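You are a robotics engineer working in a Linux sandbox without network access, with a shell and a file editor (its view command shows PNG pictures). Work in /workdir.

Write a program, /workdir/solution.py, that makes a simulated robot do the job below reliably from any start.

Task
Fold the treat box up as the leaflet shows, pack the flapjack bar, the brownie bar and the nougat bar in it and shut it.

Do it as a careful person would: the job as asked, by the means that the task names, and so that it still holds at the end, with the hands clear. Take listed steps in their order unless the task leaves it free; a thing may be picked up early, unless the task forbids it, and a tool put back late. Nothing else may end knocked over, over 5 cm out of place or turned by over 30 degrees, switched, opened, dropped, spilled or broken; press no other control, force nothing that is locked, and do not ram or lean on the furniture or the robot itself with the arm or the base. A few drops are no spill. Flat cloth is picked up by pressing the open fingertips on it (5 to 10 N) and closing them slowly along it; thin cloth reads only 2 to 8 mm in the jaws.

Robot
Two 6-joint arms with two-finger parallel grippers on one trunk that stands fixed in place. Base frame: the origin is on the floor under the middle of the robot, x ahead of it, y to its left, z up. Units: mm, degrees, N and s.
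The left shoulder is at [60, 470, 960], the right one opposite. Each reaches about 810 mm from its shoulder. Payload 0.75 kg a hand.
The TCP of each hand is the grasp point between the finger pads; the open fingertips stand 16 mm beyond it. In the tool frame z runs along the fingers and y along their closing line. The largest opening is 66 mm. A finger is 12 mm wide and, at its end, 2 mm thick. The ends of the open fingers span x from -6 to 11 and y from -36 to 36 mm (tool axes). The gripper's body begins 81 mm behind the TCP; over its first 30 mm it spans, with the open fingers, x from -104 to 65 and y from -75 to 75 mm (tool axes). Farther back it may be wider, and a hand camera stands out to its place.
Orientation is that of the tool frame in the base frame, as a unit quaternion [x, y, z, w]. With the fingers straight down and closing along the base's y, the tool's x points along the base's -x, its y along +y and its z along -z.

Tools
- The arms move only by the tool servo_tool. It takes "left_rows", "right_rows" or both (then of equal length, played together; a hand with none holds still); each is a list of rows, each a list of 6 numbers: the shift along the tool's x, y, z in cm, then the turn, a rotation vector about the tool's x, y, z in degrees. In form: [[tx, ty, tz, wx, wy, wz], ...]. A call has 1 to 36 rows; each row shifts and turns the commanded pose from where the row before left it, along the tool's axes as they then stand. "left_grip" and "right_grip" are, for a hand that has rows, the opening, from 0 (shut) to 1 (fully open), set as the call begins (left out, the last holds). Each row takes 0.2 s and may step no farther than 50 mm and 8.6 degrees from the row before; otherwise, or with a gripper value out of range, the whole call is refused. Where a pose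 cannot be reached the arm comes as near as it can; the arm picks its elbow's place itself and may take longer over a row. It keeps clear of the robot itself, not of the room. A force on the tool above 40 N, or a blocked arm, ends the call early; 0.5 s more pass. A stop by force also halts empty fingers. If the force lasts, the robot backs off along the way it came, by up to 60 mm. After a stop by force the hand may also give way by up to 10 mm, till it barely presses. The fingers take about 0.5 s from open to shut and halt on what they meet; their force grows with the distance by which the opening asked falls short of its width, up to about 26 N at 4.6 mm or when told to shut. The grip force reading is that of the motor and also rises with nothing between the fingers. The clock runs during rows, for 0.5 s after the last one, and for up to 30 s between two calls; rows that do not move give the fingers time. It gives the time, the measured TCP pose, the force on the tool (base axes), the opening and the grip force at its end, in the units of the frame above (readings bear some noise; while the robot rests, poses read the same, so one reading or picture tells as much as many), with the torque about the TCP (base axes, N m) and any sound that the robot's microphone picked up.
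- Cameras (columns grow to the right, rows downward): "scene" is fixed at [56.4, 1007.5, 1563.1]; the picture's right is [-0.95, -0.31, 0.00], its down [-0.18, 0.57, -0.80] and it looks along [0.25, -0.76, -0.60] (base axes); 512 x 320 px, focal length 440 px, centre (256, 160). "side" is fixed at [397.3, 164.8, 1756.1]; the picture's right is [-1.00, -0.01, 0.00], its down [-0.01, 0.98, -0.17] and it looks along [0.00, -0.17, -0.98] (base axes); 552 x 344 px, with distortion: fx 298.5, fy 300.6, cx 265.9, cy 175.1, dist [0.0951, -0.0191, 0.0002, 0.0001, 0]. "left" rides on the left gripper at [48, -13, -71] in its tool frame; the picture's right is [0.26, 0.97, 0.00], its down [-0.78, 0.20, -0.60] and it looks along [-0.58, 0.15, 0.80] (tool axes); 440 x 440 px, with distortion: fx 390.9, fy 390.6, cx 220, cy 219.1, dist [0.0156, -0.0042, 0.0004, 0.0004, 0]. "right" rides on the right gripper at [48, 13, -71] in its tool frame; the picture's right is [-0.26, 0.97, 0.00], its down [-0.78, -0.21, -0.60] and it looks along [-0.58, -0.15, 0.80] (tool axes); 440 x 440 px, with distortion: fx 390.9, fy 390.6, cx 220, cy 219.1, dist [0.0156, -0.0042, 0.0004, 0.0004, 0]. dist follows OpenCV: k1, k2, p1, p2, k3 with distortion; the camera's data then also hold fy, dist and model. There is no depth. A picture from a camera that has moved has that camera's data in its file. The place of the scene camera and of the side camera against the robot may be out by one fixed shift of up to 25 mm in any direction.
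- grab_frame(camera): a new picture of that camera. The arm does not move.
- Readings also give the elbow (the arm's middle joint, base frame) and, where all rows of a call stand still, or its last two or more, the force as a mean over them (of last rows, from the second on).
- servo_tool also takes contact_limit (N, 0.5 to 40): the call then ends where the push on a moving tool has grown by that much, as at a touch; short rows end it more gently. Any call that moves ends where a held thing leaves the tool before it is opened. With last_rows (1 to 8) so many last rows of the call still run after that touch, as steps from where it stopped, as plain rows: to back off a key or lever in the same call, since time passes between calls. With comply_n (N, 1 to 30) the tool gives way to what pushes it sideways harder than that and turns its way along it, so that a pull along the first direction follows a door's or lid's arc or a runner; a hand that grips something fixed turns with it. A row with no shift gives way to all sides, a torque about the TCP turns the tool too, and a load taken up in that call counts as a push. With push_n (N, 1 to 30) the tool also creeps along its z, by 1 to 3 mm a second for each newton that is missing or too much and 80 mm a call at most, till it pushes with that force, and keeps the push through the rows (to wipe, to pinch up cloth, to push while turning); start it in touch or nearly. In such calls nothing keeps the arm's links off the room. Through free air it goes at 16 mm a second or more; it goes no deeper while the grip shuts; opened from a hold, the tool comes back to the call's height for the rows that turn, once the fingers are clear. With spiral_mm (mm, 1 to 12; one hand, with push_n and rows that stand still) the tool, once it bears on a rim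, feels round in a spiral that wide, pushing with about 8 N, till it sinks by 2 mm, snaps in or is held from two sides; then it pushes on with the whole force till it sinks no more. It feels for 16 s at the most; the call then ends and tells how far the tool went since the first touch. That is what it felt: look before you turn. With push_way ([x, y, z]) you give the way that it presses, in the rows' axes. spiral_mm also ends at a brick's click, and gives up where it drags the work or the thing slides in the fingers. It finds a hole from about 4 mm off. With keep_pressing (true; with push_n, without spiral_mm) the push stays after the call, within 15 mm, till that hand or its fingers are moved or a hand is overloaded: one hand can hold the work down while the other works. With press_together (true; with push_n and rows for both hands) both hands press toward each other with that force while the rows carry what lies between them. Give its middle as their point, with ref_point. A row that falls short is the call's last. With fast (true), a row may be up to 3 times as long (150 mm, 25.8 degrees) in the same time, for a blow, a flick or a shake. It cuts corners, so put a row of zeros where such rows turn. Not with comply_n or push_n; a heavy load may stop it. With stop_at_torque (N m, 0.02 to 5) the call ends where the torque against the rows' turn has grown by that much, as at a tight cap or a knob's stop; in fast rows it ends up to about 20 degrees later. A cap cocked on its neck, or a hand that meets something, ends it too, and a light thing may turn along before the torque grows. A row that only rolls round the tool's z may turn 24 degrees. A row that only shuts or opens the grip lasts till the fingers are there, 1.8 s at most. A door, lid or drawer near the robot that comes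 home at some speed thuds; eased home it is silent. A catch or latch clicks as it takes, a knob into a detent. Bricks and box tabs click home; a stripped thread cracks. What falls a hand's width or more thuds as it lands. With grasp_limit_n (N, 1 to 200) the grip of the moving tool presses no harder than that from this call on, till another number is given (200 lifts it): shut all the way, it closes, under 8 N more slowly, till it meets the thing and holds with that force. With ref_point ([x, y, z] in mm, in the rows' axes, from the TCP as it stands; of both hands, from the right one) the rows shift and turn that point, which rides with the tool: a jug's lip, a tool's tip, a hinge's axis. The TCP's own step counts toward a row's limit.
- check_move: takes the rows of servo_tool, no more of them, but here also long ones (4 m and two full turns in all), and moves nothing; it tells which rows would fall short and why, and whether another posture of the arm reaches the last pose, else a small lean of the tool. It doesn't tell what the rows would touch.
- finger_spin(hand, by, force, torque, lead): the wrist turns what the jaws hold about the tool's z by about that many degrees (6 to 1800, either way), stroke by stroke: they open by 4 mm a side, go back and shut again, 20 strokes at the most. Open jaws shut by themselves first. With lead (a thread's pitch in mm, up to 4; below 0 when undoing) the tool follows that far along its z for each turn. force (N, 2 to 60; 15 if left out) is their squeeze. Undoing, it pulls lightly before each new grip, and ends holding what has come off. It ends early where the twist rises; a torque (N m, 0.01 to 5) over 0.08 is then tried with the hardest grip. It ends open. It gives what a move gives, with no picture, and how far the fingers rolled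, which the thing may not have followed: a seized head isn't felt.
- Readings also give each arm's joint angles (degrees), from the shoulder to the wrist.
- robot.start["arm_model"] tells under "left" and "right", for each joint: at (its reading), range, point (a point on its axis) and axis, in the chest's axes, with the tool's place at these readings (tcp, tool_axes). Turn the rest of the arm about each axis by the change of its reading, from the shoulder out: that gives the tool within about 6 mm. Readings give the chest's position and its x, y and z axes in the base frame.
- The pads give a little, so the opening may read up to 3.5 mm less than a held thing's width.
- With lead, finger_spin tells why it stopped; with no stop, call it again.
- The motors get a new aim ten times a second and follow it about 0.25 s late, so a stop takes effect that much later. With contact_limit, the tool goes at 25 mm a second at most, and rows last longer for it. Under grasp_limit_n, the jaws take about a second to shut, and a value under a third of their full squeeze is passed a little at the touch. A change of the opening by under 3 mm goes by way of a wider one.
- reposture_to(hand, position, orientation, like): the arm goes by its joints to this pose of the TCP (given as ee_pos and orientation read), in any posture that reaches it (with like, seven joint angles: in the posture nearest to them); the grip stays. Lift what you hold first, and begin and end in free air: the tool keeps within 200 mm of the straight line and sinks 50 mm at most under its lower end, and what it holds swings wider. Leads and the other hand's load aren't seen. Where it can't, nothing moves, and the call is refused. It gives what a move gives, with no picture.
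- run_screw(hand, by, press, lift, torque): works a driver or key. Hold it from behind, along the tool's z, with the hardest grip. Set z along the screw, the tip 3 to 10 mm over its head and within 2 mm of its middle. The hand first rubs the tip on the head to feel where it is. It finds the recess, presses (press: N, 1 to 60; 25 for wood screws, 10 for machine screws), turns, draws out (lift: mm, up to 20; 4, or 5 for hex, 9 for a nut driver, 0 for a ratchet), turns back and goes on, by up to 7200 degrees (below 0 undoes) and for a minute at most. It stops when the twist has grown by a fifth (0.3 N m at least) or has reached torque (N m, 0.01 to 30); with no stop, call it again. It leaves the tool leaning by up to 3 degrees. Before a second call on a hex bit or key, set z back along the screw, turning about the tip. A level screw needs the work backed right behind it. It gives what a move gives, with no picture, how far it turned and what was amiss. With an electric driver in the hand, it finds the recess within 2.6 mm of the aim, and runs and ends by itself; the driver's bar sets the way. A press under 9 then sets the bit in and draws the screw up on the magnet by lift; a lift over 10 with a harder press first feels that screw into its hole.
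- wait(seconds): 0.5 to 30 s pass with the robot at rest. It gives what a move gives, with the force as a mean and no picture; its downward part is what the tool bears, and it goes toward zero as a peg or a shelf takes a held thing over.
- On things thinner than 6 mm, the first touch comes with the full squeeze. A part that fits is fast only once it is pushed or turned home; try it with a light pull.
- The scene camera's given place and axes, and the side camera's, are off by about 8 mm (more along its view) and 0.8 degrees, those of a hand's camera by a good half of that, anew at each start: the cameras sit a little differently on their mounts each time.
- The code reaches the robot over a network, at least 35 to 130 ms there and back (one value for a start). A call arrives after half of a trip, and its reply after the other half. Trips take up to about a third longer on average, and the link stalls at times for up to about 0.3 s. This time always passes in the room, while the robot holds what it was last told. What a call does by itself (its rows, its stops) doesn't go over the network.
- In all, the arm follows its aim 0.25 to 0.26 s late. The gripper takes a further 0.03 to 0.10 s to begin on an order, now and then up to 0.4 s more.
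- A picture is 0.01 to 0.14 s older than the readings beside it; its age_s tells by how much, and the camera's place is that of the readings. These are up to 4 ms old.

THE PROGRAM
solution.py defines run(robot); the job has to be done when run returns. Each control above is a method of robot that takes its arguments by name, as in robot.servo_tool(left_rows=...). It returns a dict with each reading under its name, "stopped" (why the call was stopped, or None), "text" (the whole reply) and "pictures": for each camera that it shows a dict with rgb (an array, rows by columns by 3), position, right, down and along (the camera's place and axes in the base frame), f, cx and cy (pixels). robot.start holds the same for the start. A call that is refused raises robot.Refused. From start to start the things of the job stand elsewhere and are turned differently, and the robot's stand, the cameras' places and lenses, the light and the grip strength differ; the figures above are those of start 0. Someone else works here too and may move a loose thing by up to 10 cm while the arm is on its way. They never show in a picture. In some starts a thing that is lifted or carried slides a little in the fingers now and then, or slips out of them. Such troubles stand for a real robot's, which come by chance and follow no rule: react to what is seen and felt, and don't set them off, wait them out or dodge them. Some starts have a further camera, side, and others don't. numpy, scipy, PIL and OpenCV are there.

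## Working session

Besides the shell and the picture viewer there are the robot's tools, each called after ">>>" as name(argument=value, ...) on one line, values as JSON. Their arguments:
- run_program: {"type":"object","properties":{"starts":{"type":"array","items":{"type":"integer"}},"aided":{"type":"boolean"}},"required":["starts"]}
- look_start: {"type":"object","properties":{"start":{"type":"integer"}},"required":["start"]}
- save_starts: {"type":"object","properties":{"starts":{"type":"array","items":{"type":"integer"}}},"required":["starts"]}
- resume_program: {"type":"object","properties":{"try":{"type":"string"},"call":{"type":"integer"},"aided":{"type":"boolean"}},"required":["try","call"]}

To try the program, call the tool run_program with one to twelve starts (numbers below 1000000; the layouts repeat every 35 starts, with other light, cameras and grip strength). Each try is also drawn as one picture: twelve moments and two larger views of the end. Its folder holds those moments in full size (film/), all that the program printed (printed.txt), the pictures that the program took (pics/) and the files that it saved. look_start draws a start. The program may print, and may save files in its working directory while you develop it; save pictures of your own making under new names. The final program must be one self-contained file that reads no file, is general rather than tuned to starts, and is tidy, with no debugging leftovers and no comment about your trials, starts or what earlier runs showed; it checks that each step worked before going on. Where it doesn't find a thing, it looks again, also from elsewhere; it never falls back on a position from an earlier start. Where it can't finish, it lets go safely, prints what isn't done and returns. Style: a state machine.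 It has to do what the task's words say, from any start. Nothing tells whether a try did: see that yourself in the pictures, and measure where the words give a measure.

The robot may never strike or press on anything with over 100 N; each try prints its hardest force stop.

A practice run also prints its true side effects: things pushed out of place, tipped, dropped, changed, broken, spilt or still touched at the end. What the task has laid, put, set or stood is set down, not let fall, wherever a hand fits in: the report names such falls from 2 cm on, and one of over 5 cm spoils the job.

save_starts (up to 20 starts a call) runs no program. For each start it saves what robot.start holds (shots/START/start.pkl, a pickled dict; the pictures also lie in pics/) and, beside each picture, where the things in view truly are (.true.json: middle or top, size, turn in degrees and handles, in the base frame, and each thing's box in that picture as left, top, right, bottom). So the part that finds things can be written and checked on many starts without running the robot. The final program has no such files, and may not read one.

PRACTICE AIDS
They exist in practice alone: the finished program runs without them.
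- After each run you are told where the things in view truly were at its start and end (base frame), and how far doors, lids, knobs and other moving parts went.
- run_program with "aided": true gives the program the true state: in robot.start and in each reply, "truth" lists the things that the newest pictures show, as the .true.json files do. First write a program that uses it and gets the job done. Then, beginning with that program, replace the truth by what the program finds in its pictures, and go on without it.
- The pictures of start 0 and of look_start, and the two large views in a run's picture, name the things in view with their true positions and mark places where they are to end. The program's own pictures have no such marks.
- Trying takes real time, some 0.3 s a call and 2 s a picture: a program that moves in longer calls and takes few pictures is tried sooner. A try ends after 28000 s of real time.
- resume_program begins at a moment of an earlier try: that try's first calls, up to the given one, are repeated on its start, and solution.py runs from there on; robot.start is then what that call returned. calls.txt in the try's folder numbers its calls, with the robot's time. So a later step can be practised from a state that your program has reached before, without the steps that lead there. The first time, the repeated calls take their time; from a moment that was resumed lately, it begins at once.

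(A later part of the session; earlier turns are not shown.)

>>> run_program(starts=[1,3,6,7,8,9,13,15,16,17,18,19], aided=true)

```text
start 1: the program ran to its end; ended at 2081 s after 905 calls; force stops 2, the hardest at 40 N; side effects: none; picture: runs/065_start1/film.png
truly, at the start (base frame, mm): treat box middle [438.0, 97.0, 742.0], turned -9.0 degrees; flapjack bar middle [343.0, -253.0, 750.0], turned 97.0 degrees; treat box inside top [438.0, 98.0, 743.0], turned -9.0 degrees; brownie bar middle [490.0, -240.0, 750.0], turned -64.0 degrees; nougat bar middle [610.0, -207.0, 749.0], turned 119.0 degrees; treat box left side middle [319.0, 115.0, 742.0], turned to -0.0 degrees (shut 90.0, open 0.0); treat box left front ear middle [302.0, 4.0, 742.0], turned to 0.1 degrees (shut 90.0, open 0.0); treat box front wall middle [421.0, -13.0, 742.0], turned to 0.1 degrees (shut 90.0, open 0.0); treat box wall top middle [417.0, -40.0, 742.0], turned to -0.0 degrees (shut 90.0, open 0.0); treat box left back ear middle [336.0, 224.0, 742.0], turned to 0.0 degrees (shut 90.0, open 0.0); treat box inner wall middle [413.0, -66.0, 742.0], turned to -0.0 degrees (shut 90.0, open 0.0); treat box back wall middle [455.0, 206.0, 742.0], turned to 0.5 degrees (shut 90.0, open 0.0); treat box right side middle [557.0, 78.0, 742.0], turned to 0.0 degrees (shut 90.0, open 0.0); treat box right front ear middle [540.0, -33.0, 742.0], turned to 0.2 degrees (shut 90.0, open 0.0); treat box left lid wing middle [362.0, 331.0, 744.0], turned to -0.0 degrees (shut 90.0, open 0.0); treat box right back ear middle [574.0, 187.0, 742.0], turned to 0.0 degrees (shut 90.0, open 0.0)
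truly, at the end (base frame, mm): treat box middle [416.0, 12.0, 741.0], turned -1.0 degrees; flapjack bar middle [358.0, 18.0, 753.0], turned 89.0 degrees; treat box inside top [416.0, 14.0, 743.0], turned -1.0 degrees; brownie bar middle [416.0, 17.0, 753.0], turned -91.0 degrees; nougat bar middle [473.0, 15.0, 752.0], turned -92.0 degrees; thumb screw middle [465.0, 465.0, 763.0], turned 90.0 degrees; thumb screw middle [525.0, 465.0, 763.0], turned 90.0 degrees; treat box lid flap middle [418.0, 95.0, 947.0], turned to 67.6 degrees (shut 90.0, open 0.0); treat box lid middle [418.0, 121.0, 860.0], turned to 44.2 degrees (shut 90.0, open 0.0); treat box right lid wing middle [509.0, 101.0, 862.0], turned to 94.3 degrees (shut 90.0, open 0.0); parts pad middle [465.0, 540.0, 750.0], turned -90.0 degrees; camera cover middle [493.0, 570.0, 755.0], turned -90.0 degrees; face plate middle [390.0, 570.0, 761.0], turned -90.0 degrees; treat box left lid wing middle [328.0, 105.0, 862.0], turned to 96.8 degrees (shut 90.0, open 0.0); treat box back wall middle [418.0, 114.0, 760.0], turned to 51.1 degrees (shut 90.0, open 0.0); treat box right back ear middle [487.0, 95.0, 766.0], turned to 86.9 degrees (shut 90.0, open 0.0)
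truly, parts that move: treat box left side turns from 90 (shut) to 0 (open) degrees: -0 at the start, -0 to 143.3 on the way, 89.7 at the end; treat box left front ear turns from 90 (shut) to 0 (open) degrees: 0.1 at the start, -20.2 to 147.1 on the way, 89.6 at the end; treat box front wall turns from 90 (shut) to 0 (open) degrees: 0.1 at the start, -0 to 90.8 on the way, 89.4 at the end; treat box wall top turns from 90 (shut) to 0 (open) degrees: -0 at the start, -0 to 97.5 on the way, 94.3 at the end; treat box left back ear turns from 90 (shut) to 0 (open) degrees: 0 at the start, -20.2 to 165.8 on the way, 93.6 at the end; treat box inner wall turns from 90 (shut) to 0 (open) degrees: -0 at the start, -0.1 to 110.5 on the way, 84.8 at the end; treat box back wall turns from 90 (shut) to 0 (open) degrees: 0.5 at the start, -0.4 to 90.9 on the way, 51.1 at the end; treat box right side turns from 90 (shut) to 0 (open) degrees: 0 at the start, 0 to 145.2 on the way, 89.7 at the end
Giving up on shutting the lid. Not done: shut box.

start 3: the program ran to its end; ended at 1554 s after 740 calls; force stops 3, the hardest at 42 N; side effects: none; picture: runs/065_start3/film.png
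truly, at the start (base frame, mm): treat box middle [417.0, 235.0, 742.0], turned 18.0 degrees; flapjack bar middle [399.0, -23.0, 750.0], turned -167.0 degrees; treat box inside top [417.0, 236.0, 743.0], turned 18.0 degrees; brownie bar middle [568.0, -5.0, 750.0], turned -160.0 degrees; nougat bar middle [588.0, -110.0, 749.0], turned -131.0 degrees; treat box left front ear middle [338.0, 90.0, 742.0], turned to 0.2 degrees (shut 90.0, open 0.0); treat box left side middle [303.0, 197.0, 742.0], turned to 0.0 degrees (shut 90.0, open 0.0); treat box inner wall middle [469.0, 78.0, 742.0], turned to 0.1 degrees (shut 90.0, open 0.0); treat box left back ear middle [268.0, 302.0, 742.0], turned to 0.0 degrees (shut 90.0, open 0.0); treat box wall top middle [460.0, 104.0, 742.0], turned to 0.1 degrees (shut 90.0, open 0.0); treat box back wall middle [383.0, 340.0, 742.0], turned to 0.5 degrees (shut 90.0, open 0.0); treat box front wall middle [452.0, 130.0, 742.0], turned to 0.1 degrees (shut 90.0, open 0.0); treat box left lid wing middle [244.0, 409.0, 744.0], turned to -0.0 degrees (shut 90.0, open 0.0); treat box lid middle [350.0, 440.0, 744.0], turned to 0.9 degrees (shut 90.0, open 0.0); treat box right side middle [532.0, 273.0, 742.0], turned to -0.0 degrees (shut 90.0, open 0.0); treat box right back ear middle [497.0, 377.0, 742.0], turned to -0.0 degrees (shut 90.0, open 0.0)
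truly, at the end (base frame, mm): treat box middle [393.0, 77.0, 742.0], turned 0.0 degrees; flapjack bar middle [312.0, -172.0, 750.0], turned 165.0 degrees; treat box inside top [393.0, 78.0, 743.0], turned 0.0 degrees; brownie bar middle [468.0, -175.0, 750.0], turned -165.0 degrees; nougat bar middle [588.0, -110.0, 749.0], turned -131.0 degrees; treat box right lid wing middle [505.0, 296.0, 742.0], turned to 0.2 degrees (shut 90.0, open 0.0); treat box lid flap middle [395.0, 394.0, 742.0], turned to 0.4 degrees (shut 90.0, open 0.0); treat box lid middle [394.0, 293.0, 741.0], turned to 0.0 degrees (shut 90.0, open 0.0); treat box right back ear middle [465.0, 161.0, 768.0], turned to 87.1 degrees (shut 90.0, open 0.0); thumb screw middle [465.0, 615.0, 763.0], turned 90.0 degrees; thumb screw middle [525.0, 615.0, 763.0], turned 90.0 degrees; treat box back wall middle [394.0, 187.0, 742.0], turned to -0.0 degrees (shut 90.0, open 0.0); treat box left lid wing middle [284.0, 296.0, 742.0], turned to 0.5 degrees (shut 90.0, open 0.0); treat box left back ear middle [320.0, 162.0, 769.0], turned to 85.9 degrees (shut 90.0, open 0.0); box leaflet middle [761.0, 170.0, 873.0], turned -87.0 degrees; treat box right side middle [492.0, 76.0, 766.0], turned to 85.4 degrees (shut 90.0, open 0.0)
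truly, parts that move: treat box left front ear turns from 90 (shut) to 0 (open) degrees: 0.2 at the start, -11.4 to 146.1 on the way, 80.2 at the end; treat box left side turns from 90 (shut) to 0 (open) degrees: 0 at the start, 0 to 140.5 on the way, 81 at the end; treat box inner wall turns from 90 (shut) to 0 (open) degrees: 0.1 at the start, 0 to 116.8 on the way, 67.7 at the end; treat box left back ear turns from 90 (shut) to 0 (open) degrees: 0 at the start, -11.6 to 149.1 on the way, 85.9 at the end; treat box wall top turns from 90 (shut) to 0 (open) degrees: 0.1 at the start, -0.1 to 97.6 on the way, 27.3 at the end; treat box back wall turns from 90 (shut) to 0 (open) degrees: 0.5 at the start, -0.2 to 4.2 on the way, -0 at the end; treat box front wall turns from 90 (shut) to 0 (open) degrees: 0.1 at the start, -0.1 to 90.8 on the way, 46.6 at the end; treat box left lid wing turns from 90 (shut) to 0 (open) degrees: -0 at the start, -0 to 0.8 on the way, 0.5 at the end
In close_front: the right arm cannot reach [395.  -7. 772.].
In close_front: the right arm cannot reach [397. -14. 772.].
In close_front: the right arm cannot reach [402.  -1. 772.].
In close_front: the right arm cannot reach [406.  -9. 772.].
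Giving up on the front wall. Not done: close front, fold lid edges, fold back, pack bars, shut box.

start 6: the program ran to its end; ended at 1334 s after 614 calls; force stops 1, the hardest at 40 N; side effects: none; picture: runs/065_start6/film.png
truly, at the start (base frame, mm): treat box middle [427.0, 19.0, 742.0], turned -9.0 degrees; flapjack bar middle [281.0, -266.0, 750.0], turned -82.0 degrees; treat box inside top [427.0, 20.0, 743.0], turned -9.0 degrees; brownie bar middle [388.0, -225.0, 750.0], turned -32.0 degrees; nougat bar middle [520.0, -246.0, 749.0], turned 100.0 degrees; treat box left side middle [308.0, 38.0, 742.0], turned to -0.0 degrees (shut 90.0, open 0.0); treat box left back ear middle [326.0, 147.0, 742.0], turned to -0.0 degrees (shut 90.0, open 0.0); treat box back wall middle [445.0, 128.0, 742.0], turned to -0.1 degrees (shut 90.0, open 0.0); treat box left front ear middle [290.0, -72.0, 742.0], turned to 0.0 degrees (shut 90.0, open 0.0); treat box front wall middle [409.0, -91.0, 742.0], turned to 0.0 degrees (shut 90.0, open 0.0); treat box inner wall middle [400.0, -144.0, 742.0], turned to 0.0 degrees (shut 90.0, open 0.0); treat box wall top middle [404.0, -118.0, 742.0], turned to 0.0 degrees (shut 90.0, open 0.0); treat box left lid wing middle [354.0, 253.0, 741.0], turned to 0.0 degrees (shut 90.0, open 0.0); treat box right side middle [546.0, -1.0, 742.0], turned to -0.0 degrees (shut 90.0, open 0.0); treat box lid middle [462.0, 232.0, 741.0], turned to 0.1 degrees (shut 90.0, open 0.0); treat box right back ear middle [564.0, 108.0, 742.0], turned to -0.0 degrees (shut 90.0, open 0.0)
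truly, at the end (base frame, mm): treat box middle [398.0, 24.0, 741.0], turned 1.0 degrees; flapjack bar middle [281.0, -266.0, 750.0], turned -82.0 degrees; treat box inside top [398.0, 26.0, 743.0], turned 1.0 degrees; brownie bar middle [388.0, -225.0, 750.0], turned -32.0 degrees; nougat bar middle [520.0, -246.0, 749.0], turned 100.0 degrees; thumb screw middle [475.0, 465.0, 763.0], turned 90.0 degrees; thumb screw middle [415.0, 465.0, 763.0], turned 90.0 degrees; treat box lid flap middle [390.0, 331.0, 759.0], turned to 62.3 degrees (shut 90.0, open 0.0); treat box right lid wing middle [482.0, 245.0, 760.0], turned to 97.6 degrees (shut 90.0, open 0.0); treat box lid middle [392.0, 240.0, 741.0], turned to 0.0 degrees (shut 90.0, open 0.0); parts pad middle [415.0, 540.0, 750.0], turned -90.0 degrees; camera cover middle [443.0, 570.0, 755.0], turned -90.0 degrees; treat box left lid wing middle [303.0, 241.0, 760.0], turned to 98.2 degrees (shut 90.0, open 0.0); face plate middle [340.0, 570.0, 761.0], turned -90.0 degrees; treat box right back ear middle [466.0, 110.0, 766.0], turned to 88.1 degrees (shut 90.0, open 0.0); treat box back wall middle [395.0, 135.0, 741.0], turned to -0.0 degrees (shut 90.0, open 0.0)
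truly, parts that move: treat box left side turns from 90 (shut) to 0 (open) degrees: -0 at the start, -0 to 143.8 on the way, 88.9 at the end; treat box left back ear turns from 90 (shut) to 0 (open) degrees: -0 at the start, -21.3 to 148.5 on the way, 86 at the end; treat box back wall turns from 90 (shut) to 0 (open) degrees: -0.1 at the start, -0.5 to 0.4 on the way, -0 at the end; treat box left front ear turns from 90 (shut) to 0 (open) degrees: 0 at the start, -21.4 to 143.6 on the way, 89.6 at the end; treat box front wall turns from 90 (shut) to 0 (open) degrees: 0 at the start, -0.1 to 91 on the way, 89.4 at the end; treat box inner wall turns from 90 (shut) to 0 (open) degrees: 0 at the start, 0 to 110.6 on the way, 94.3 at the end; treat box wall top turns from 90 (shut) to 0 (open) degrees: 0 at the start, 0 to 97.8 on the way, 84.8 at the end; treat box left lid wing turns from 90 (shut) to 0 (open) degrees: 0 at the start, 0 to 166.3 on the way, 98.2 at the end
In fold_back: the two hands find no room at the box.
In fold_back: the two hands find no room at the box.
In fold_back: the two hands find no room at the box.
In fold_back: the two hands find no room at the box.
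Giving up on lifting the lid. Not done: fold back, pack bars, shut box.

start 7: the program ran to its end; ended at 1383 s after 671 calls; force stops 3, the hardest at 40 N; side effects: none; picture: runs/065_start7/film.png
truly, at the start (base frame, mm): treat box middle [359.0, 174.0, 741.0], turned 35.0 degrees; flapjack bar middle [288.0, -132.0, 750.0], turned 78.0 degrees; treat box inside top [358.0, 176.0, 743.0], turned 35.0 degrees; brownie bar middle [386.0, -157.0, 750.0], turned 115.0 degrees; nougat bar middle [529.0, -166.0, 749.0], turned -159.0 degrees; treat box left side middle [260.0, 105.0, 741.0], turned to 0.0 degrees (shut 90.0, open 0.0); treat box front wall middle [422.0, 83.0, 741.0], turned to -0.0 degrees (shut 90.0, open 0.0); treat box back wall middle [295.0, 265.0, 741.0], turned to -0.0 degrees (shut 90.0, open 0.0); treat box left front ear middle [324.0, 13.0, 741.0], turned to -0.0 degrees (shut 90.0, open 0.0); treat box left back ear middle [197.0, 195.0, 741.0], turned to 0.0 degrees (shut 90.0, open 0.0); treat box wall top middle [438.0, 61.0, 741.0], turned to -0.0 degrees (shut 90.0, open 0.0); treat box right side middle [458.0, 243.0, 741.0], turned to 0.0 degrees (shut 90.0, open 0.0); treat box inner wall middle [453.0, 39.0, 741.0], turned to -0.0 degrees (shut 90.0, open 0.0); treat box right front ear middle [522.0, 151.0, 741.0], turned to -0.0 degrees (shut 90.0, open 0.0); treat box right back ear middle [394.0, 334.0, 741.0], turned to 0.0 degrees (shut 90.0, open 0.0); treat box lid middle [235.0, 351.0, 741.0], turned to -0.0 degrees (shut 90.0, open 0.0)
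truly, at the end (base frame, mm): treat box middle [399.0, 64.0, 741.0], turned 0.0 degrees; flapjack bar middle [257.0, -180.0, 750.0], turned 106.0 degrees; treat box inside top [399.0, 66.0, 743.0], turned 0.0 degrees; brownie bar middle [387.0, -202.0, 750.0], turned -180.0 degrees; nougat bar middle [529.0, -166.0, 749.0], turned -159.0 degrees; treat box lid flap middle [399.0, 382.0, 742.0], turned to 0.4 degrees (shut 90.0, open 0.0); treat box right lid wing middle [510.0, 284.0, 742.0], turned to 0.3 degrees (shut 90.0, open 0.0); treat box lid middle [399.0, 281.0, 741.0], turned to -0.0 degrees (shut 90.0, open 0.0); thumb screw middle [475.0, 565.0, 763.0], turned 90.0 degrees; thumb screw middle [415.0, 565.0, 763.0], turned 90.0 degrees; treat box right back ear middle [471.0, 149.0, 768.0], turned to 87.5 degrees (shut 90.0, open 0.0); box leaflet middle [709.0, 186.0, 873.0], turned -94.0 degrees; treat box left lid wing middle [288.0, 284.0, 742.0], turned to 0.6 degrees (shut 90.0, open 0.0); treat box back wall middle [399.0, 175.0, 742.0], turned to 0.0 degrees (shut 90.0, open 0.0); treat box left back ear middle [328.0, 149.0, 767.0], turned to 87.2 degrees (shut 90.0, open 0.0); parts pad middle [415.0, 640.0, 750.0], turned -90.0 degrees
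truly, parts that move: treat box left side turns from 90 (shut) to 0 (open) degrees: 0 at the start, 0 to 145.6 on the way, 85.8 at the end; treat box front wall turns from 90 (shut) to 0 (open) degrees: -0 at the start, -0.1 to 90.8 on the way, 48.3 at the end; treat box back wall turns from 90 (shut) to 0 (open) degrees: -0 at the start, -0.1 to 3.9 on the way, 0 at the end; treat box left front ear turns from 90 (shut) to 0 (open) degrees: -0 at the start, -26.1 to 146.1 on the way, 85.1 at the end; treat box left back ear turns from 90 (shut) to 0 (open) degrees: 0 at the start, -26.1 to 151.4 on the way, 87.2 at the end; treat box wall top turns from 90 (shut) to 0 (open) degrees: -0 at the start, -0.1 to 97.5 on the way, 22.5 at the end; treat box right side turns from 90 (shut) to 0 (open) degrees: 0 at the start, 0 to 143.6 on the way, 84 at the end; treat box inner wall turns from 90 (shut) to 0 (open) degrees: -0 at the start, -0 to 117.7 on the way, 69.5 at the end
In close_front: the right arm cannot reach [389.  -3. 772.].
In close_front: the right arm cannot reach [403.  -1. 772.].
In close_front: the right arm cannot reach [407. -12. 772.].
In close_front: the right arm cannot reach [403.  -4. 772.].
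Giving up on the front wall. Not done: close front, fold lid edges, fold back, pack bars, shut box.

start 8: the program ran to its end; ended at 1956 s after 885 calls; force stops 0; side effects: none; picture: runs/065_start8/film.png
truly, at the start (base frame, mm): treat box middle [439.0, 98.0, 741.0], turned 17.0 degrees; flapjack bar middle [375.0, -203.0, 750.0], turned -179.0 degrees; treat box inside top [438.0, 100.0, 743.0], turned 17.0 degrees; brownie bar middle [504.0, -168.0, 750.0], turned -103.0 degrees; nougat bar middle [622.0, -170.0, 749.0], turned 91.0 degrees; treat box left side middle [323.0, 63.0, 741.0], turned to 0.0 degrees (shut 90.0, open 0.0); treat box left back ear middle [292.0, 169.0, 741.0], turned to 0.0 degrees (shut 90.0, open 0.0); treat box inner wall middle [487.0, -60.0, 741.0], turned to -0.0 degrees (shut 90.0, open 0.0); treat box left front ear middle [356.0, -44.0, 741.0], turned to -0.0 degrees (shut 90.0, open 0.0); treat box back wall middle [407.0, 204.0, 741.0], turned to -0.0 degrees (shut 90.0, open 0.0); treat box wall top middle [479.0, -34.0, 741.0], turned to -0.0 degrees (shut 90.0, open 0.0); treat box front wall middle [471.0, -8.0, 741.0], turned to -0.0 degrees (shut 90.0, open 0.0); treat box left lid wing middle [269.0, 276.0, 741.0], turned to 0.0 degrees (shut 90.0, open 0.0); treat box lid middle [376.0, 305.0, 741.0], turned to -0.0 degrees (shut 90.0, open 0.0); treat box right back ear middle [522.0, 239.0, 741.0], turned to 0.0 degrees (shut 90.0, open 0.0); treat box right side middle [554.0, 133.0, 741.0], turned to 0.0 degrees (shut 90.0, open 0.0)
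truly, at the end (base frame, mm): treat box middle [406.0, 7.0, 741.0], turned 0.0 degrees; flapjack bar middle [348.0, 15.0, 753.0], turned 90.0 degrees; treat box inside top [406.0, 9.0, 743.0], turned 0.0 degrees; brownie bar middle [408.0, 15.0, 753.0], turned 90.0 degrees; nougat bar middle [465.0, 17.0, 752.0], turned 91.0 degrees; thumb screw middle [515.0, 515.0, 763.0], turned 90.0 degrees; thumb screw middle [575.0, 515.0, 763.0], turned 90.0 degrees; parts pad middle [515.0, 590.0, 750.0], turned -90.0 degrees; camera cover middle [543.0, 620.0, 755.0], turned -90.0 degrees; treat box right back ear middle [475.0, 91.0, 766.0], turned to 89.4 degrees (shut 90.0, open 0.0); treat box wall top middle [407.0, -77.0, 790.0], turned to 90.0 degrees (shut 90.0, open 0.0); treat box back wall middle [405.0, 95.0, 766.0], turned to 87.6 degrees (shut 90.0, open 0.0); treat box right front ear middle [474.0, -76.0, 766.0], turned to 89.6 degrees (shut 90.0, open 0.0); treat box front wall middle [407.0, -80.0, 766.0], turned to 89.4 degrees (shut 90.0, open 0.0); treat box inner wall middle [407.0, -73.0, 766.0], turned to 89.2 degrees (shut 90.0, open 0.0); treat box lid flap middle [407.0, -68.0, 763.0], turned to 85.0 degrees (shut 90.0, open 0.0)
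truly, parts that move: treat box left side turns from 90 (shut) to 0 (open) degrees: 0 at the start, 0 to 143.1 on the way, 89.6 at the end; treat box left back ear turns from 90 (shut) to 0 (open) degrees: 0 at the start, -19.4 to 160.7 on the way, 90.1 at the end; treat box inner wall turns from 90 (shut) to 0 (open) degrees: -0 at the start, -0.2 to 110 on the way, 89.2 at the end; treat box left front ear turns from 90 (shut) to 0 (open) degrees: -0 at the start, -19.4 to 144.7 on the way, 89.6 at the end; treat box back wall turns from 90 (shut) to 0 (open) degrees: -0 at the start, -0.4 to 90.7 on the way, 87.6 at the end; treat box wall top turns from 90 (shut) to 0 (open) degrees: -0 at the start, -0 to 97.6 on the way, 90 at the end; treat box front wall turns from 90 (shut) to 0 (open) degrees: -0 at the start, -0 to 91.2 on the way, 89.4 at the end; treat box left lid wing turns from 90 (shut) to 0 (open) degrees: 0 at the start, 0 to 163.3 on the way, 95.5 at the end
In close_front: the right arm cannot reach [422. -13. 772.].
In close_front: the right arm cannot reach [410. -13. 772.].
In close_front: the right arm cannot reach [413. -11. 772.].

start 9: the program ran to its end; ended at 1803 s after 826 calls; force stops 1, the hardest at 40 N; side effects: none; picture: runs/065_start9/film.png
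truly, at the start (base frame, mm): treat box middle [406.0, 39.0, 741.0], turned 31.0 degrees; flapjack bar middle [317.0, -278.0, 750.0], turned 64.0 degrees; treat box inside top [405.0, 40.0, 743.0], turned 31.0 degrees; brownie bar middle [458.0, -238.0, 750.0], turned 166.0 degrees; nougat bar middle [658.0, -259.0, 749.0], turned 110.0 degrees; treat box left back ear middle [246.0, 71.0, 741.0], turned to 0.0 degrees (shut 90.0, open 0.0); treat box left side middle [302.0, -24.0, 741.0], turned to 0.0 degrees (shut 90.0, open 0.0); treat box back wall middle [349.0, 134.0, 741.0], turned to -0.0 degrees (shut 90.0, open 0.0); treat box left front ear middle [361.0, -120.0, 741.0], turned to -0.0 degrees (shut 90.0, open 0.0); treat box left lid wing middle [198.0, 169.0, 741.0], turned to 0.0 degrees (shut 90.0, open 0.0); treat box lid middle [294.0, 224.0, 741.0], turned to -0.0 degrees (shut 90.0, open 0.0); treat box front wall middle [463.0, -56.0, 741.0], turned to -0.0 degrees (shut 90.0, open 0.0); treat box right back ear middle [452.0, 195.0, 741.0], turned to 0.0 degrees (shut 90.0, open 0.0); treat box inner wall middle [491.0, -103.0, 741.0], turned to -0.0 degrees (shut 90.0, open 0.0); treat box wall top middle [477.0, -80.0, 741.0], turned to -0.0 degrees (shut 90.0, open 0.0); treat box right side middle [509.0, 101.0, 741.0], turned to 0.0 degrees (shut 90.0, open 0.0)
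truly, at the end (base frame, mm): treat box middle [400.0, 22.0, 741.0], turned 1.0 degrees; flapjack bar middle [342.0, 32.0, 753.0], turned 91.0 degrees; treat box inside top [400.0, 24.0, 743.0], turned 1.0 degrees; brownie bar middle [403.0, 27.0, 753.0], turned 92.0 degrees; nougat bar middle [460.0, 27.0, 752.0], turned 91.0 degrees; thumb screw middle [465.0, 465.0, 763.0], turned 90.0 degrees; thumb screw middle [525.0, 465.0, 763.0], turned 90.0 degrees; parts pad middle [465.0, 540.0, 750.0], turned -90.0 degrees; camera cover middle [493.0, 570.0, 755.0], turned -90.0 degrees; face plate middle [390.0, 570.0, 761.0], turned -90.0 degrees; treat box right back ear middle [468.0, 107.0, 766.0], turned to 89.4 degrees (shut 90.0, open 0.0); treat box back wall middle [398.0, 110.0, 766.0], turned to 87.7 degrees (shut 90.0, open 0.0); treat box wall top middle [402.0, -61.0, 790.0], turned to 89.9 degrees (shut 90.0, open 0.0); treat box left back ear middle [328.0, 104.0, 766.0], turned to 90.2 degrees (shut 90.0, open 0.0); treat box front wall middle [402.0, -65.0, 766.0], turned to 89.4 degrees (shut 90.0, open 0.0); treat box inner wall middle [402.0, -58.0, 766.0], turned to 89.2 degrees (shut 90.0, open 0.0)
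truly, parts that move: treat box left back ear turns from 90 (shut) to 0 (open) degrees: 0 at the start, -23.7 to 163.3 on the way, 90.2 at the end; treat box left side turns from 90 (shut) to 0 (open) degrees: 0 at the start, 0 to 144.7 on the way, 89.6 at the end; treat box back wall turns from 90 (shut) to 0 (open) degrees: -0 at the start, -0.5 to 90.7 on the way, 87.7 at the end; treat box left front ear turns from 90 (shut) to 0 (open) degrees: -0 at the start, -23.7 to 146.4 on the way, 89.6 at the end; treat box left lid wing turns from 90 (shut) to 0 (open) degrees: 0 at the start, 0 to 163.6 on the way, 95.7 at the end; treat box lid turns from 90 (shut) to 0 (open) degrees: -0 at the start, -0.6 to 94.6 on the way, 94.6 at the end; treat box front wall turns from 90 (shut) to 0 (open) degrees: -0 at the start, -0 to 90.9 on the way, 89.4 at the end; treat box right back ear turns from 90 (shut) to 0 (open) degrees: 0 at the start, -18.2 to 150.2 on the way, 89.4 at the end

start 13: the program ran to its end; ended at 1588 s after 707 calls; force stops 2, the hardest at 40 N; side effects: none; picture: runs/065_start13/film.png
truly, at the start (base frame, mm): treat box middle [409.0, 116.0, 741.0], turned 11.0 degrees; flapjack bar middle [328.0, -247.0, 750.0], turned -174.0 degrees; treat box inside top [409.0, 118.0, 743.0], turned 11.0 degrees; brownie bar middle [605.0, -205.0, 750.0], turned -111.0 degrees; nougat bar middle [360.0, -160.0, 749.0], turned 146.0 degrees; treat box left side middle [291.0, 93.0, 741.0], turned to 0.0 degrees (shut 90.0, open 0.0); treat box left front ear middle [313.0, -18.0, 741.0], turned to -0.0 degrees (shut 90.0, open 0.0); treat box front wall middle [431.0, 8.0, 741.0], turned to -0.0 degrees (shut 90.0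, open 0.0); treat box wall top middle [436.0, -19.0, 741.0], turned to -0.0 degrees (shut 90.0, open 0.0); treat box left back ear middle [270.0, 201.0, 741.0], turned to 0.0 degrees (shut 90.0, open 0.0); treat box inner wall middle [442.0, -46.0, 741.0], turned to 0.0 degrees (shut 90.0, open 0.0); treat box back wall middle [388.0, 225.0, 741.0], turned to -0.0 degrees (shut 90.0, open 0.0); treat box right side middle [528.0, 140.0, 741.0], turned to 0.0 degrees (shut 90.0, open 0.0); treat box right front ear middle [550.0, 30.0, 741.0], turned to -0.0 degrees (shut 90.0, open 0.0); treat box right back ear middle [506.0, 248.0, 741.0], turned to 0.0 degrees (shut 90.0, open 0.0); treat box left lid wing middle [258.0, 310.0, 741.0], turned to 0.0 degrees (shut 90.0, open 0.0)
truly, at the end (base frame, mm): treat box middle [404.0, 17.0, 741.0], turned 2.0 degrees; flapjack bar middle [328.0, -247.0, 750.0], turned -174.0 degrees; treat box inside top [404.0, 19.0, 743.0], turned 2.0 degrees; brownie bar middle [605.0, -205.0, 750.0], turned -111.0 degrees; nougat bar middle [444.0, -214.0, 749.0], turned 120.0 degrees; thumb screw middle [475.0, 515.0, 763.0], turned 90.0 degrees; thumb screw middle [415.0, 515.0, 763.0], turned 90.0 degrees; treat box right lid wing middle [487.0, 239.0, 760.0], turned to 97.2 degrees (shut 90.0, open 0.0); treat box lid flap middle [395.0, 334.0, 742.0], turned to 0.8 degrees (shut 90.0, open 0.0); treat box lid middle [398.0, 233.0, 741.0], turned to -0.0 degrees (shut 90.0, open 0.0); parts pad middle [415.0, 590.0, 750.0], turned -90.0 degrees; camera cover middle [443.0, 620.0, 755.0], turned -90.0 degrees; treat box left lid wing middle [287.0, 233.0, 743.0], turned to 6.1 degrees (shut 90.0, open 0.0); box leaflet middle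 [701.0, 129.0, 873.0], turned -88.0 degrees; treat box right back ear middle [471.0, 103.0, 766.0], turned to 89.0 degrees (shut 90.0, open 0.0); face plate middle [340.0, 620.0, 761.0], turned -90.0 degrees
truly, parts that move: treat box left side turns from 90 (shut) to 0 (open) degrees: 0 at the start, 0 to 142.7 on the way, 89 at the end; treat box left front ear turns from 90 (shut) to 0 (open) degrees: -0 at the start, -16.4 to 145.8 on the way, 89.6 at the end; treat box front wall turns from 90 (shut) to 0 (open) degrees: -0 at the start, -0 to 90.8 on the way, 89.4 at the end; treat box wall top turns from 90 (shut) to 0 (open) degrees: -0 at the start, -0 to 97.5 on the way, 87.3 at the end; treat box left back ear turns from 90 (shut) to 0 (open) degrees: 0 at the start, -16.4 to 151.5 on the way, 87.8 at the end; treat box inner wall turns from 90 (shut) to 0 (open) degrees: 0 at the start, -0.4 to 108.2 on the way, 91.7 at the end; treat box back wall turns from 90 (shut) to 0 (open) degrees: -0 at the start, -0.5 to 0.4 on the way, 0 at the end; treat box right side turns from 90 (shut) to 0 (open) degrees: 0 at the start, 0 to 144.2 on the way, 89.1 at the end
In close_front: the right arm cannot reach [402. -10. 772.].
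Giving up on left lid wing. Not done: fold lid edges, fold back, pack bars, shut box.

start 15: the program ran to its end; ended at 1781 s after 845 calls; force stops 2, the hardest at 40 N; side effects: none; picture: runs/065_start15/film.png
truly, at the start (base frame, mm): treat box middle [357.0, 87.0, 741.0], turned 21.0 degrees; flapjack bar middle [355.0, -266.0, 750.0], turned -157.0 degrees; treat box inside top [356.0, 89.0, 743.0], turned 21.0 degrees; brownie bar middle [300.0, -151.0, 750.0], turned 106.0 degrees; nougat bar middle [497.0, -240.0, 749.0], turned -110.0 degrees; treat box front wall middle [397.0, -16.0, 741.0], turned to -0.0 degrees (shut 90.0, open 0.0); treat box left side middle [244.0, 44.0, 741.0], turned to 0.0 degrees (shut 90.0, open 0.0); treat box wall top middle [406.0, -42.0, 741.0], turned to -0.0 degrees (shut 90.0, open 0.0); treat box back wall middle [317.0, 191.0, 741.0], turned to -0.0 degrees (shut 90.0, open 0.0); treat box left front ear middle [285.0, -61.0, 741.0], turned to -0.0 degrees (shut 90.0, open 0.0); treat box right side middle [470.0, 130.0, 741.0], turned to 0.0 degrees (shut 90.0, open 0.0); treat box inner wall middle [416.0, -67.0, 741.0], turned to -0.0 degrees (shut 90.0, open 0.0); treat box left back ear middle [205.0, 147.0, 741.0], turned to 0.0 degrees (shut 90.0, open 0.0); treat box right front ear middle [510.0, 25.0, 741.0], turned to -0.0 degrees (shut 90.0, open 0.0); treat box right back ear middle [430.0, 233.0, 741.0], turned to 0.0 degrees (shut 90.0, open 0.0); treat box lid middle [279.0, 289.0, 741.0], turned to -0.0 degrees (shut 90.0, open 0.0)
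truly, at the end (base frame, mm): treat box middle [401.0, 18.0, 741.0], turned 0.0 degrees; flapjack bar middle [343.0, 27.0, 753.0], turned -90.0 degrees; treat box inside top [401.0, 20.0, 743.0], turned 0.0 degrees; brownie bar middle [402.0, 24.0, 753.0], turned 90.0 degrees; nougat bar middle [460.0, 27.0, 752.0], turned -90.0 degrees; thumb screw middle [475.0, 515.0, 763.0], turned 90.0 degrees; thumb screw middle [415.0, 515.0, 763.0], turned 90.0 degrees; parts pad middle [415.0, 590.0, 750.0], turned -90.0 degrees; camera cover middle [443.0, 620.0, 755.0], turned -90.0 degrees; treat box right back ear middle [471.0, 102.0, 766.0], turned to 89.4 degrees (shut 90.0, open 0.0); face plate middle [340.0, 620.0, 761.0], turned -90.0 degrees; treat box back wall middle [401.0, 106.0, 766.0], turned to 87.8 degrees (shut 90.0, open 0.0); treat box wall top middle [400.0, -65.0, 789.0], turned to 91.7 degrees (shut 90.0, open 0.0); treat box right front ear middle [468.0, -65.0, 766.0], turned to 89.6 degrees (shut 90.0, open 0.0); treat box front wall middle [400.0, -69.0, 766.0], turned to 89.4 degrees (shut 90.0, open 0.0); treat box left back ear middle [331.0, 102.0, 766.0], turned to 89.4 degrees (shut 90.0, open 0.0)
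truly, parts that move: treat box front wall turns from 90 (shut) to 0 (open) degrees: -0 at the start, -0.1 to 90.9 on the way, 89.4 at the end; treat box left side turns from 90 (shut) to 0 (open) degrees: 0 at the start, 0 to 141 on the way, 89.6 at the end; treat box wall top turns from 90 (shut) to 0 (open) degrees: -0 at the start, -0 to 97.5 on the way, 91.7 at the end; treat box back wall turns from 90 (shut) to 0 (open) degrees: -0 at the start, -0.2 to 90.5 on the way, 87.8 at the end; treat box left front ear turns from 90 (shut) to 0 (open) degrees: -0 at the start, -14 to 145.5 on the way, 89.6 at the end; treat box right side turns from 90 (shut) to 0 (open) degrees: 0 at the start, 0 to 144.3 on the way, 89.6 at the end; treat box inner wall turns from 90 (shut) to 0 (open) degrees: -0 at the start, -0 to 110.2 on the way, 87.4 at the end; treat box left back ear turns from 90 (shut) to 0 (open) degrees: 0 at the start, -14.1 to 151.5 on the way, 89.4 at the end
In close_front: the right arm cannot reach [397.  -8. 772.].
In close_front: the right arm cannot reach [401.  -5. 772.].

start 16: the program ran to its end; ended at 1850 s after 836 calls; force stops 3, the hardest at 44 N; side effects: none; picture: runs/065_start16/film.png
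truly, at the start (base frame, mm): treat box middle [397.0, 82.0, 741.0], turned 1.0 degrees; flapjack bar middle [308.0, -290.0, 750.0], turned -77.0 degrees; treat box inside top [397.0, 84.0, 743.0], turned 1.0 degrees; brownie bar middle [475.0, -217.0, 750.0], turned 81.0 degrees; nougat bar middle [589.0, -154.0, 749.0], turned -155.0 degrees; treat box inner wall middle [398.0, -83.0, 741.0], turned to 0.0 degrees (shut 90.0, open 0.0); treat box left side middle [276.0, 81.0, 741.0], turned to 0.0 degrees (shut 90.0, open 0.0); treat box wall top middle [398.0, -56.0, 741.0], turned to -0.0 degrees (shut 90.0, open 0.0); treat box back wall middle [396.0, 193.0, 741.0], turned to -0.0 degrees (shut 90.0, open 0.0); treat box left back ear middle [275.0, 191.0, 741.0], turned to 0.0 degrees (shut 90.0, open 0.0); treat box front wall middle [398.0, -29.0, 741.0], turned to -0.0 degrees (shut 90.0, open 0.0); treat box left front ear middle [277.0, -31.0, 741.0], turned to -0.0 degrees (shut 90.0, open 0.0); treat box right side middle [517.0, 83.0, 741.0], turned to 0.0 degrees (shut 90.0, open 0.0); treat box right front ear middle [518.0, -29.0, 741.0], turned to -0.0 degrees (shut 90.0, open 0.0); treat box right back ear middle [516.0, 193.0, 741.0], turned to 0.0 degrees (shut 90.0, open 0.0); treat box lid middle [395.0, 298.0, 741.0], turned to 0.0 degrees (shut 90.0, open 0.0)
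truly, at the end (base frame, mm): treat box middle [396.0, 23.0, 741.0], turned 0.0 degrees; flapjack bar middle [338.0, 32.0, 753.0], turned -90.0 degrees; treat box inside top [396.0, 24.0, 743.0], turned 0.0 degrees; brownie bar middle [399.0, 26.0, 753.0], turned 90.0 degrees; nougat bar middle [457.0, 26.0, 752.0], turned -89.0 degrees; thumb screw middle [465.0, 465.0, 763.0], turned 90.0 degrees; thumb screw middle [525.0, 465.0, 763.0], turned 90.0 degrees; parts pad middle [465.0, 540.0, 750.0], turned -90.0 degrees; camera cover middle [493.0, 570.0, 755.0], turned -90.0 degrees; face plate middle [390.0, 570.0, 761.0], turned -90.0 degrees; treat box right back ear middle [466.0, 106.0, 766.0], turned to 89.4 degrees (shut 90.0, open 0.0); box leaflet middle [734.0, 151.0, 873.0], turned -84.0 degrees; treat box back wall middle [396.0, 110.0, 766.0], turned to 87.6 degrees (shut 90.0, open 0.0); treat box wall top middle [395.0, -61.0, 789.0], turned to 91.0 degrees (shut 90.0, open 0.0); treat box right front ear middle [463.0, -61.0, 766.0], turned to 89.6 degrees (shut 90.0, open 0.0); treat box left back ear middle [326.0, 106.0, 766.0], turned to 89.4 degrees (shut 90.0, open 0.0)
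truly, parts that move: treat box inner wall turns from 90 (shut) to 0 (open) degrees: 0 at the start, 0 to 107.2 on the way, 88.1 at the end; treat box left side turns from 90 (shut) to 0 (open) degrees: 0 at the start, 0 to 146.6 on the way, 89.6 at the end; treat box wall top turns from 90 (shut) to 0 (open) degrees: -0 at the start, -0 to 97.9 on the way, 91 at the end; treat box back wall turns from 90 (shut) to 0 (open) degrees: -0 at the start, -0.3 to 90.5 on the way, 87.6 at the end; treat box left back ear turns from 90 (shut) to 0 (open) degrees: 0 at the start, -22.3 to 150.5 on the way, 89.4 at the end; treat box front wall turns from 90 (shut) to 0 (open) degrees: -0 at the start, -0.1 to 90.9 on the way, 89.4 at the end; treat box left front ear turns from 90 (shut) to 0 (open) degrees: -0 at the start, -22.3 to 147.8 on the way, 89.6 at the end; treat box right side turns from 90 (shut) to 0 (open) degrees: 0 at the start, 0 to 143.8 on the way, 89.6 at the end
In fold_back: the two hands find no room at the box.

start 17: the program ran to its end; ended at 2337 s after 989 calls; force stops 1, the hardest at 40 N; side effects: none; picture: runs/065_start17/film.png
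truly, at the start (base frame, mm): treat box middle [335.0, 99.0, 742.0], turned 5.0 degrees; flapjack bar middle [346.0, -196.0, 750.0], turned -80.0 degrees; treat box inside top [335.0, 100.0, 743.0], turned 5.0 degrees; brownie bar middle [639.0, -293.0, 750.0], turned 86.0 degrees; nougat bar middle [434.0, -169.0, 749.0], turned 77.0 degrees; treat box front wall middle [344.0, -12.0, 742.0], turned to 0.1 degrees (shut 90.0, open 0.0); treat box left front ear middle [224.0, -23.0, 742.0], turned to 0.2 degrees (shut 90.0, open 0.0); treat box left side middle [215.0, 89.0, 742.0], turned to 0.0 degrees (shut 90.0, open 0.0); treat box wall top middle [346.0, -39.0, 742.0], turned to 0.0 degrees (shut 90.0, open 0.0); treat box inner wall middle [349.0, -66.0, 742.0], turned to 0.0 degrees (shut 90.0, open 0.0); treat box back wall middle [325.0, 209.0, 742.0], turned to 0.5 degrees (shut 90.0, open 0.0); treat box left back ear middle [205.0, 198.0, 742.0], turned to 0.0 degrees (shut 90.0, open 0.0); treat box right front ear middle [464.0, -3.0, 742.0], turned to 0.1 degrees (shut 90.0, open 0.0); treat box right side middle [455.0, 109.0, 742.0], turned to -0.0 degrees (shut 90.0, open 0.0); treat box right back ear middle [446.0, 219.0, 742.0], turned to 0.0 degrees (shut 90.0, open 0.0); treat box lid middle [317.0, 314.0, 744.0], turned to 0.9 degrees (shut 90.0, open 0.0)
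truly, at the end (base frame, mm): treat box middle [388.0, 32.0, 742.0], turned 1.0 degrees; flapjack bar middle [346.0, -196.0, 750.0], turned -80.0 degrees; treat box inside top [388.0, 34.0, 743.0], turned 1.0 degrees; brownie bar middle [639.0, -293.0, 750.0], turned 86.0 degrees; nougat bar middle [460.0, -182.0, 749.0], turned -165.0 degrees; thumb screw middle [475.0, 465.0, 763.0], turned 90.0 degrees; thumb screw middle [415.0, 465.0, 763.0], turned 90.0 degrees; treat box lid flap middle [383.0, 340.0, 758.0], turned to 59.6 degrees (shut 90.0, open 0.0); treat box right lid wing middle [474.0, 253.0, 760.0], turned to 96.6 degrees (shut 90.0, open 0.0); treat box lid middle [385.0, 249.0, 741.0], turned to 0.0 degrees (shut 90.0, open 0.0); parts pad middle [415.0, 540.0, 750.0], turned -90.0 degrees; camera cover middle [443.0, 570.0, 755.0], turned -90.0 degrees; treat box left lid wing middle [294.0, 250.0, 760.0], turned to 95.6 degrees (shut 90.0, open 0.0); face plate middle [340.0, 570.0, 761.0], turned -90.0 degrees; light switch rocker middle [836.0, -486.0, 1193.0], turned to 7.0 degrees (shut -7.0, open 7.0); treat box right back ear middle [459.0, 119.0, 768.0], turned to 85.6 degrees (shut 90.0, open 0.0)
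truly, parts that move: treat box front wall turns from 90 (shut) to 0 (open) degrees: 0.1 at the start, -0.1 to 90.9 on the way, 50.5 at the end; treat box left front ear turns from 90 (shut) to 0 (open) degrees: 0.2 at the start, -17.7 to 143.1 on the way, 83.2 at the end; treat box left side turns from 90 (shut) to 0 (open) degrees: 0 at the start, 0 to 142.5 on the way, 85.1 at the end; treat box wall top turns from 90 (shut) to 0 (open) degrees: 0 at the start, 0 to 97.7 on the way, 51.4 at the end; treat box inner wall turns from 90 (shut) to 0 (open) degrees: 0 at the start, -0.2 to 110.3 on the way, 63.1 at the end; treat box back wall turns from 90 (shut) to 0 (open) degrees: 0.5 at the start, -0.3 to 2.2 on the way, -0 at the end; treat box left back ear turns from 90 (shut) to 0 (open) degrees: 0 at the start, -17.7 to 153.1 on the way, 88.3 at the end; treat box right front ear turns from 90 (shut) to 0 (open) degrees: 0.1 at the start, -25.6 to 151.4 on the way, 87.2 at the end
In close_front: the right arm cannot reach [396.  -7. 772.].
In close_front: the right arm cannot reach [400. -11. 772.].
In close_front: the right arm cannot reach [385.  -7. 772.].
In fold_back: the two hands find no room at the box.
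In fold_back: the two hands find no room at the box.
In fold_back: the two hands find no room at the box.
In fold_back: the two hands find no room at the box.
Giving up on lifting the lid. Not done: fold back, pack bars, shut box.

start 18: the program ran to its end; ended at 1981 s after 935 calls; force stops 3, the hardest at 40 N; side effects: none; picture: runs/065_start18/film.png
truly, at the start (base frame, mm): treat box middle [386.0, 141.0, 741.0], turned 7.0 degrees; flapjack bar middle [341.0, -172.0, 750.0], turned -80.0 degrees; treat box inside top [386.0, 143.0, 743.0], turned 7.0 degrees; brownie bar middle [421.0, -136.0, 750.0], turned 88.0 degrees; nougat bar middle [553.0, -154.0, 749.0], turned -87.0 degrees; treat box left side middle [266.0, 126.0, 741.0], turned to 0.0 degrees (shut 90.0, open 0.0); treat box left back ear middle [253.0, 236.0, 741.0], turned to 0.0 degrees (shut 90.0, open 0.0); treat box back wall middle [372.0, 251.0, 741.0], turned to -0.0 degrees (shut 90.0, open 0.0); treat box left front ear middle [280.0, 15.0, 741.0], turned to -0.0 degrees (shut 90.0, open 0.0); treat box front wall middle [399.0, 31.0, 741.0], turned to -0.0 degrees (shut 90.0, open 0.0); treat box inner wall middle [406.0, -23.0, 741.0], turned to -0.0 degrees (shut 90.0, open 0.0); treat box wall top middle [403.0, 4.0, 741.0], turned to -0.0 degrees (shut 90.0, open 0.0); treat box right side middle [506.0, 156.0, 741.0], turned to 0.0 degrees (shut 90.0, open 0.0); treat box left lid wing middle [249.0, 345.0, 741.0], turned to 0.0 degrees (shut 90.0, open 0.0); treat box lid middle [360.0, 356.0, 741.0], turned to 0.0 degrees (shut 90.0, open 0.0); treat box right back ear middle [492.0, 265.0, 741.0], turned to 0.0 degrees (shut 90.0, open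 0.0)
truly, at the end (base frame, mm): treat box middle [396.0, 33.0, 741.0], turned 0.0 degrees; flapjack bar middle [338.0, 39.0, 753.0], turned -90.0 degrees; treat box inside top [396.0, 34.0, 743.0], turned 0.0 degrees; brownie bar middle [397.0, 44.0, 753.0], turned 90.0 degrees; nougat bar middle [457.0, 36.0, 752.0], turned -90.0 degrees; thumb screw middle [465.0, 565.0, 763.0], turned 90.0 degrees; thumb screw middle [525.0, 565.0, 763.0], turned 90.0 degrees; treat box right back ear middle [465.0, 116.0, 766.0], turned to 89.4 degrees (shut 90.0, open 0.0); treat box back wall middle [395.0, 120.0, 766.0], turned to 87.5 degrees (shut 90.0, open 0.0); parts pad middle [465.0, 640.0, 750.0], turned -90.0 degrees; box leaflet middle [775.0, 173.0, 873.0], turned -92.0 degrees; camera cover middle [493.0, 670.0, 755.0], turned -90.0 degrees; treat box left back ear middle [326.0, 116.0, 766.0], turned to 89.4 degrees (shut 90.0, open 0.0); face plate middle [390.0, 670.0, 761.0], turned -90.0 degrees; treat box wall top middle [396.0, -51.0, 790.0], turned to 90.1 degrees (shut 90.0, open 0.0); treat box right front ear middle [463.0, -51.0, 766.0], turned to 89.6 degrees (shut 90.0, open 0.0)
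truly, parts that move: treat box left side turns from 90 (shut) to 0 (open) degrees: 0 at the start, 0 to 145.6 on the way, 89.6 at the end; treat box left back ear turns from 90 (shut) to 0 (open) degrees: 0 at the start, -26.4 to 150.6 on the way, 89.4 at the end; treat box back wall turns from 90 (shut) to 0 (open) degrees: -0 at the start, -0.5 to 90.5 on the way, 87.5 at the end; treat box left front ear turns from 90 (shut) to 0 (open) degrees: -0 at the start, -26.4 to 144.2 on the way, 89.6 at the end; treat box front wall turns from 90 (shut) to 0 (open) degrees: -0 at the start, -0 to 90.9 on the way, 89.4 at the end; treat box inner wall turns from 90 (shut) to 0 (open) degrees: -0 at the start, -0.5 to 110.8 on the way, 89 at the end; treat box wall top turns from 90 (shut) to 0 (open) degrees: -0 at the start, -0 to 97.9 on the way, 90.1 at the end; treat box right side turns from 90 (shut) to 0 (open) degrees: 0 at the start, 0 to 142.6 on the way, 89.6 at the end
In close_front: the right arm cannot reach [394. -11. 772.].

start 19: the program ran to its end; ended at 1417 s after 678 calls; force stops 1, the hardest at 40 N; side effects: none; picture: runs/065_start19/film.png
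truly, at the start (base frame, mm): treat box middle [400.0, 18.0, 741.0], turned -18.0 degrees; flapjack bar middle [327.0, -229.0, 750.0], turned -131.0 degrees; treat box inside top [401.0, 20.0, 743.0], turned -18.0 degrees; brownie bar middle [451.0, -283.0, 750.0], turned 150.0 degrees; nougat bar middle [644.0, -171.0, 749.0], turned -62.0 degrees; treat box left side middle [286.0, 56.0, 741.0], turned to 0.0 degrees (shut 90.0, open 0.0); treat box left back ear middle [321.0, 161.0, 741.0], turned to 0.0 degrees (shut 90.0, open 0.0); treat box left front ear middle [250.0, -50.0, 741.0], turned to -0.0 degrees (shut 90.0, open 0.0); treat box back wall middle [435.0, 123.0, 741.0], turned to -0.0 degrees (shut 90.0, open 0.0); treat box front wall middle [365.0, -87.0, 741.0], turned to -0.0 degrees (shut 90.0, open 0.0); treat box inner wall middle [348.0, -138.0, 741.0], turned to 0.0 degrees (shut 90.0, open 0.0); treat box wall top middle [356.0, -113.0, 741.0], turned to -0.0 degrees (shut 90.0, open 0.0); treat box right front ear middle [479.0, -127.0, 741.0], turned to -0.0 degrees (shut 90.0, open 0.0); treat box left lid wing middle [365.0, 261.0, 741.0], turned to 0.0 degrees (shut 90.0, open 0.0); treat box lid middle [469.0, 223.0, 741.0], turned to 0.0 degrees (shut 90.0, open 0.0); treat box right side middle [515.0, -20.0, 741.0], turned to 0.0 degrees (shut 90.0, open 0.0)
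truly, at the end (base frame, mm): treat box middle [397.0, 22.0, 742.0], turned 1.0 degrees; flapjack bar middle [327.0, -229.0, 750.0], turned -131.0 degrees; treat box inside top [397.0, 24.0, 743.0], turned 1.0 degrees; brownie bar middle [451.0, -283.0, 750.0], turned 150.0 degrees; nougat bar middle [644.0, -171.0, 749.0], turned -62.0 degrees; thumb screw middle [465.0, 465.0, 763.0], turned 90.0 degrees; thumb screw middle [525.0, 465.0, 763.0], turned 90.0 degrees; treat box lid flap middle [393.0, 329.0, 759.0], turned to 59.9 degrees (shut 90.0, open 0.0); treat box right lid wing middle [484.0, 243.0, 760.0], turned to 95.9 degrees (shut 90.0, open 0.0); parts pad middle [465.0, 540.0, 750.0], turned -90.0 degrees; treat box lid middle [394.0, 238.0, 741.0], turned to 0.0 degrees (shut 90.0, open 0.0); camera cover middle [493.0, 570.0, 755.0], turned -90.0 degrees; face plate middle [390.0, 570.0, 761.0], turned -90.0 degrees; treat box left lid wing middle [304.0, 240.0, 760.0], turned to 95.5 degrees (shut 90.0, open 0.0); treat box right back ear middle [466.0, 107.0, 766.0], turned to 87.6 degrees (shut 90.0, open 0.0); treat box back wall middle [396.0, 133.0, 741.0], turned to -0.0 degrees (shut 90.0, open 0.0)
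truly, parts that move: treat box left side turns from 90 (shut) to 0 (open) degrees: 0 at the start, 0 to 141.5 on the way, 89.1 at the end; treat box left back ear turns from 90 (shut) to 0 (open) degrees: 0 at the start, -14.9 to 150.7 on the way, 87 at the end; treat box left front ear turns from 90 (shut) to 0 (open) degrees: -0 at the start, -14.9 to 144.8 on the way, 89.6 at the end; treat box back wall turns from 90 (shut) to 0 (open) degrees: -0 at the start, -0.4 to 2.1 on the way, -0 at the end; treat box front wall turns from 90 (shut) to 0 (open) degrees: -0 at the start, -0.1 to 91 on the way, 89.4 at the end; treat box inner wall turns from 90 (shut) to 0 (open) degrees: 0 at the start, 0 to 110.4 on the way, 90.3 at the end; treat box wall top turns from 90 (shut) to 0 (open) degrees: -0 at the start, -0 to 97.8 on the way, 88.8 at the end; treat box right front ear turns from 90 (shut) to 0 (open) degrees: -0 at the start, -24 to 150.7 on the way, 89.6 at the end
In close_front: the right arm cannot reach [413. -15. 772.].
In close_front: the right arm cannot reach [400. -15. 772.].
In fold_back: the two hands find no room at the box.
In fold_back: the two hands find no room at the box.
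In fold_back: the two hands find no room at the box.
In fold_back: the two hands find no room at the box.
Giving up on lifting the lid. Not done: fold back, pack bars, shut box.
```

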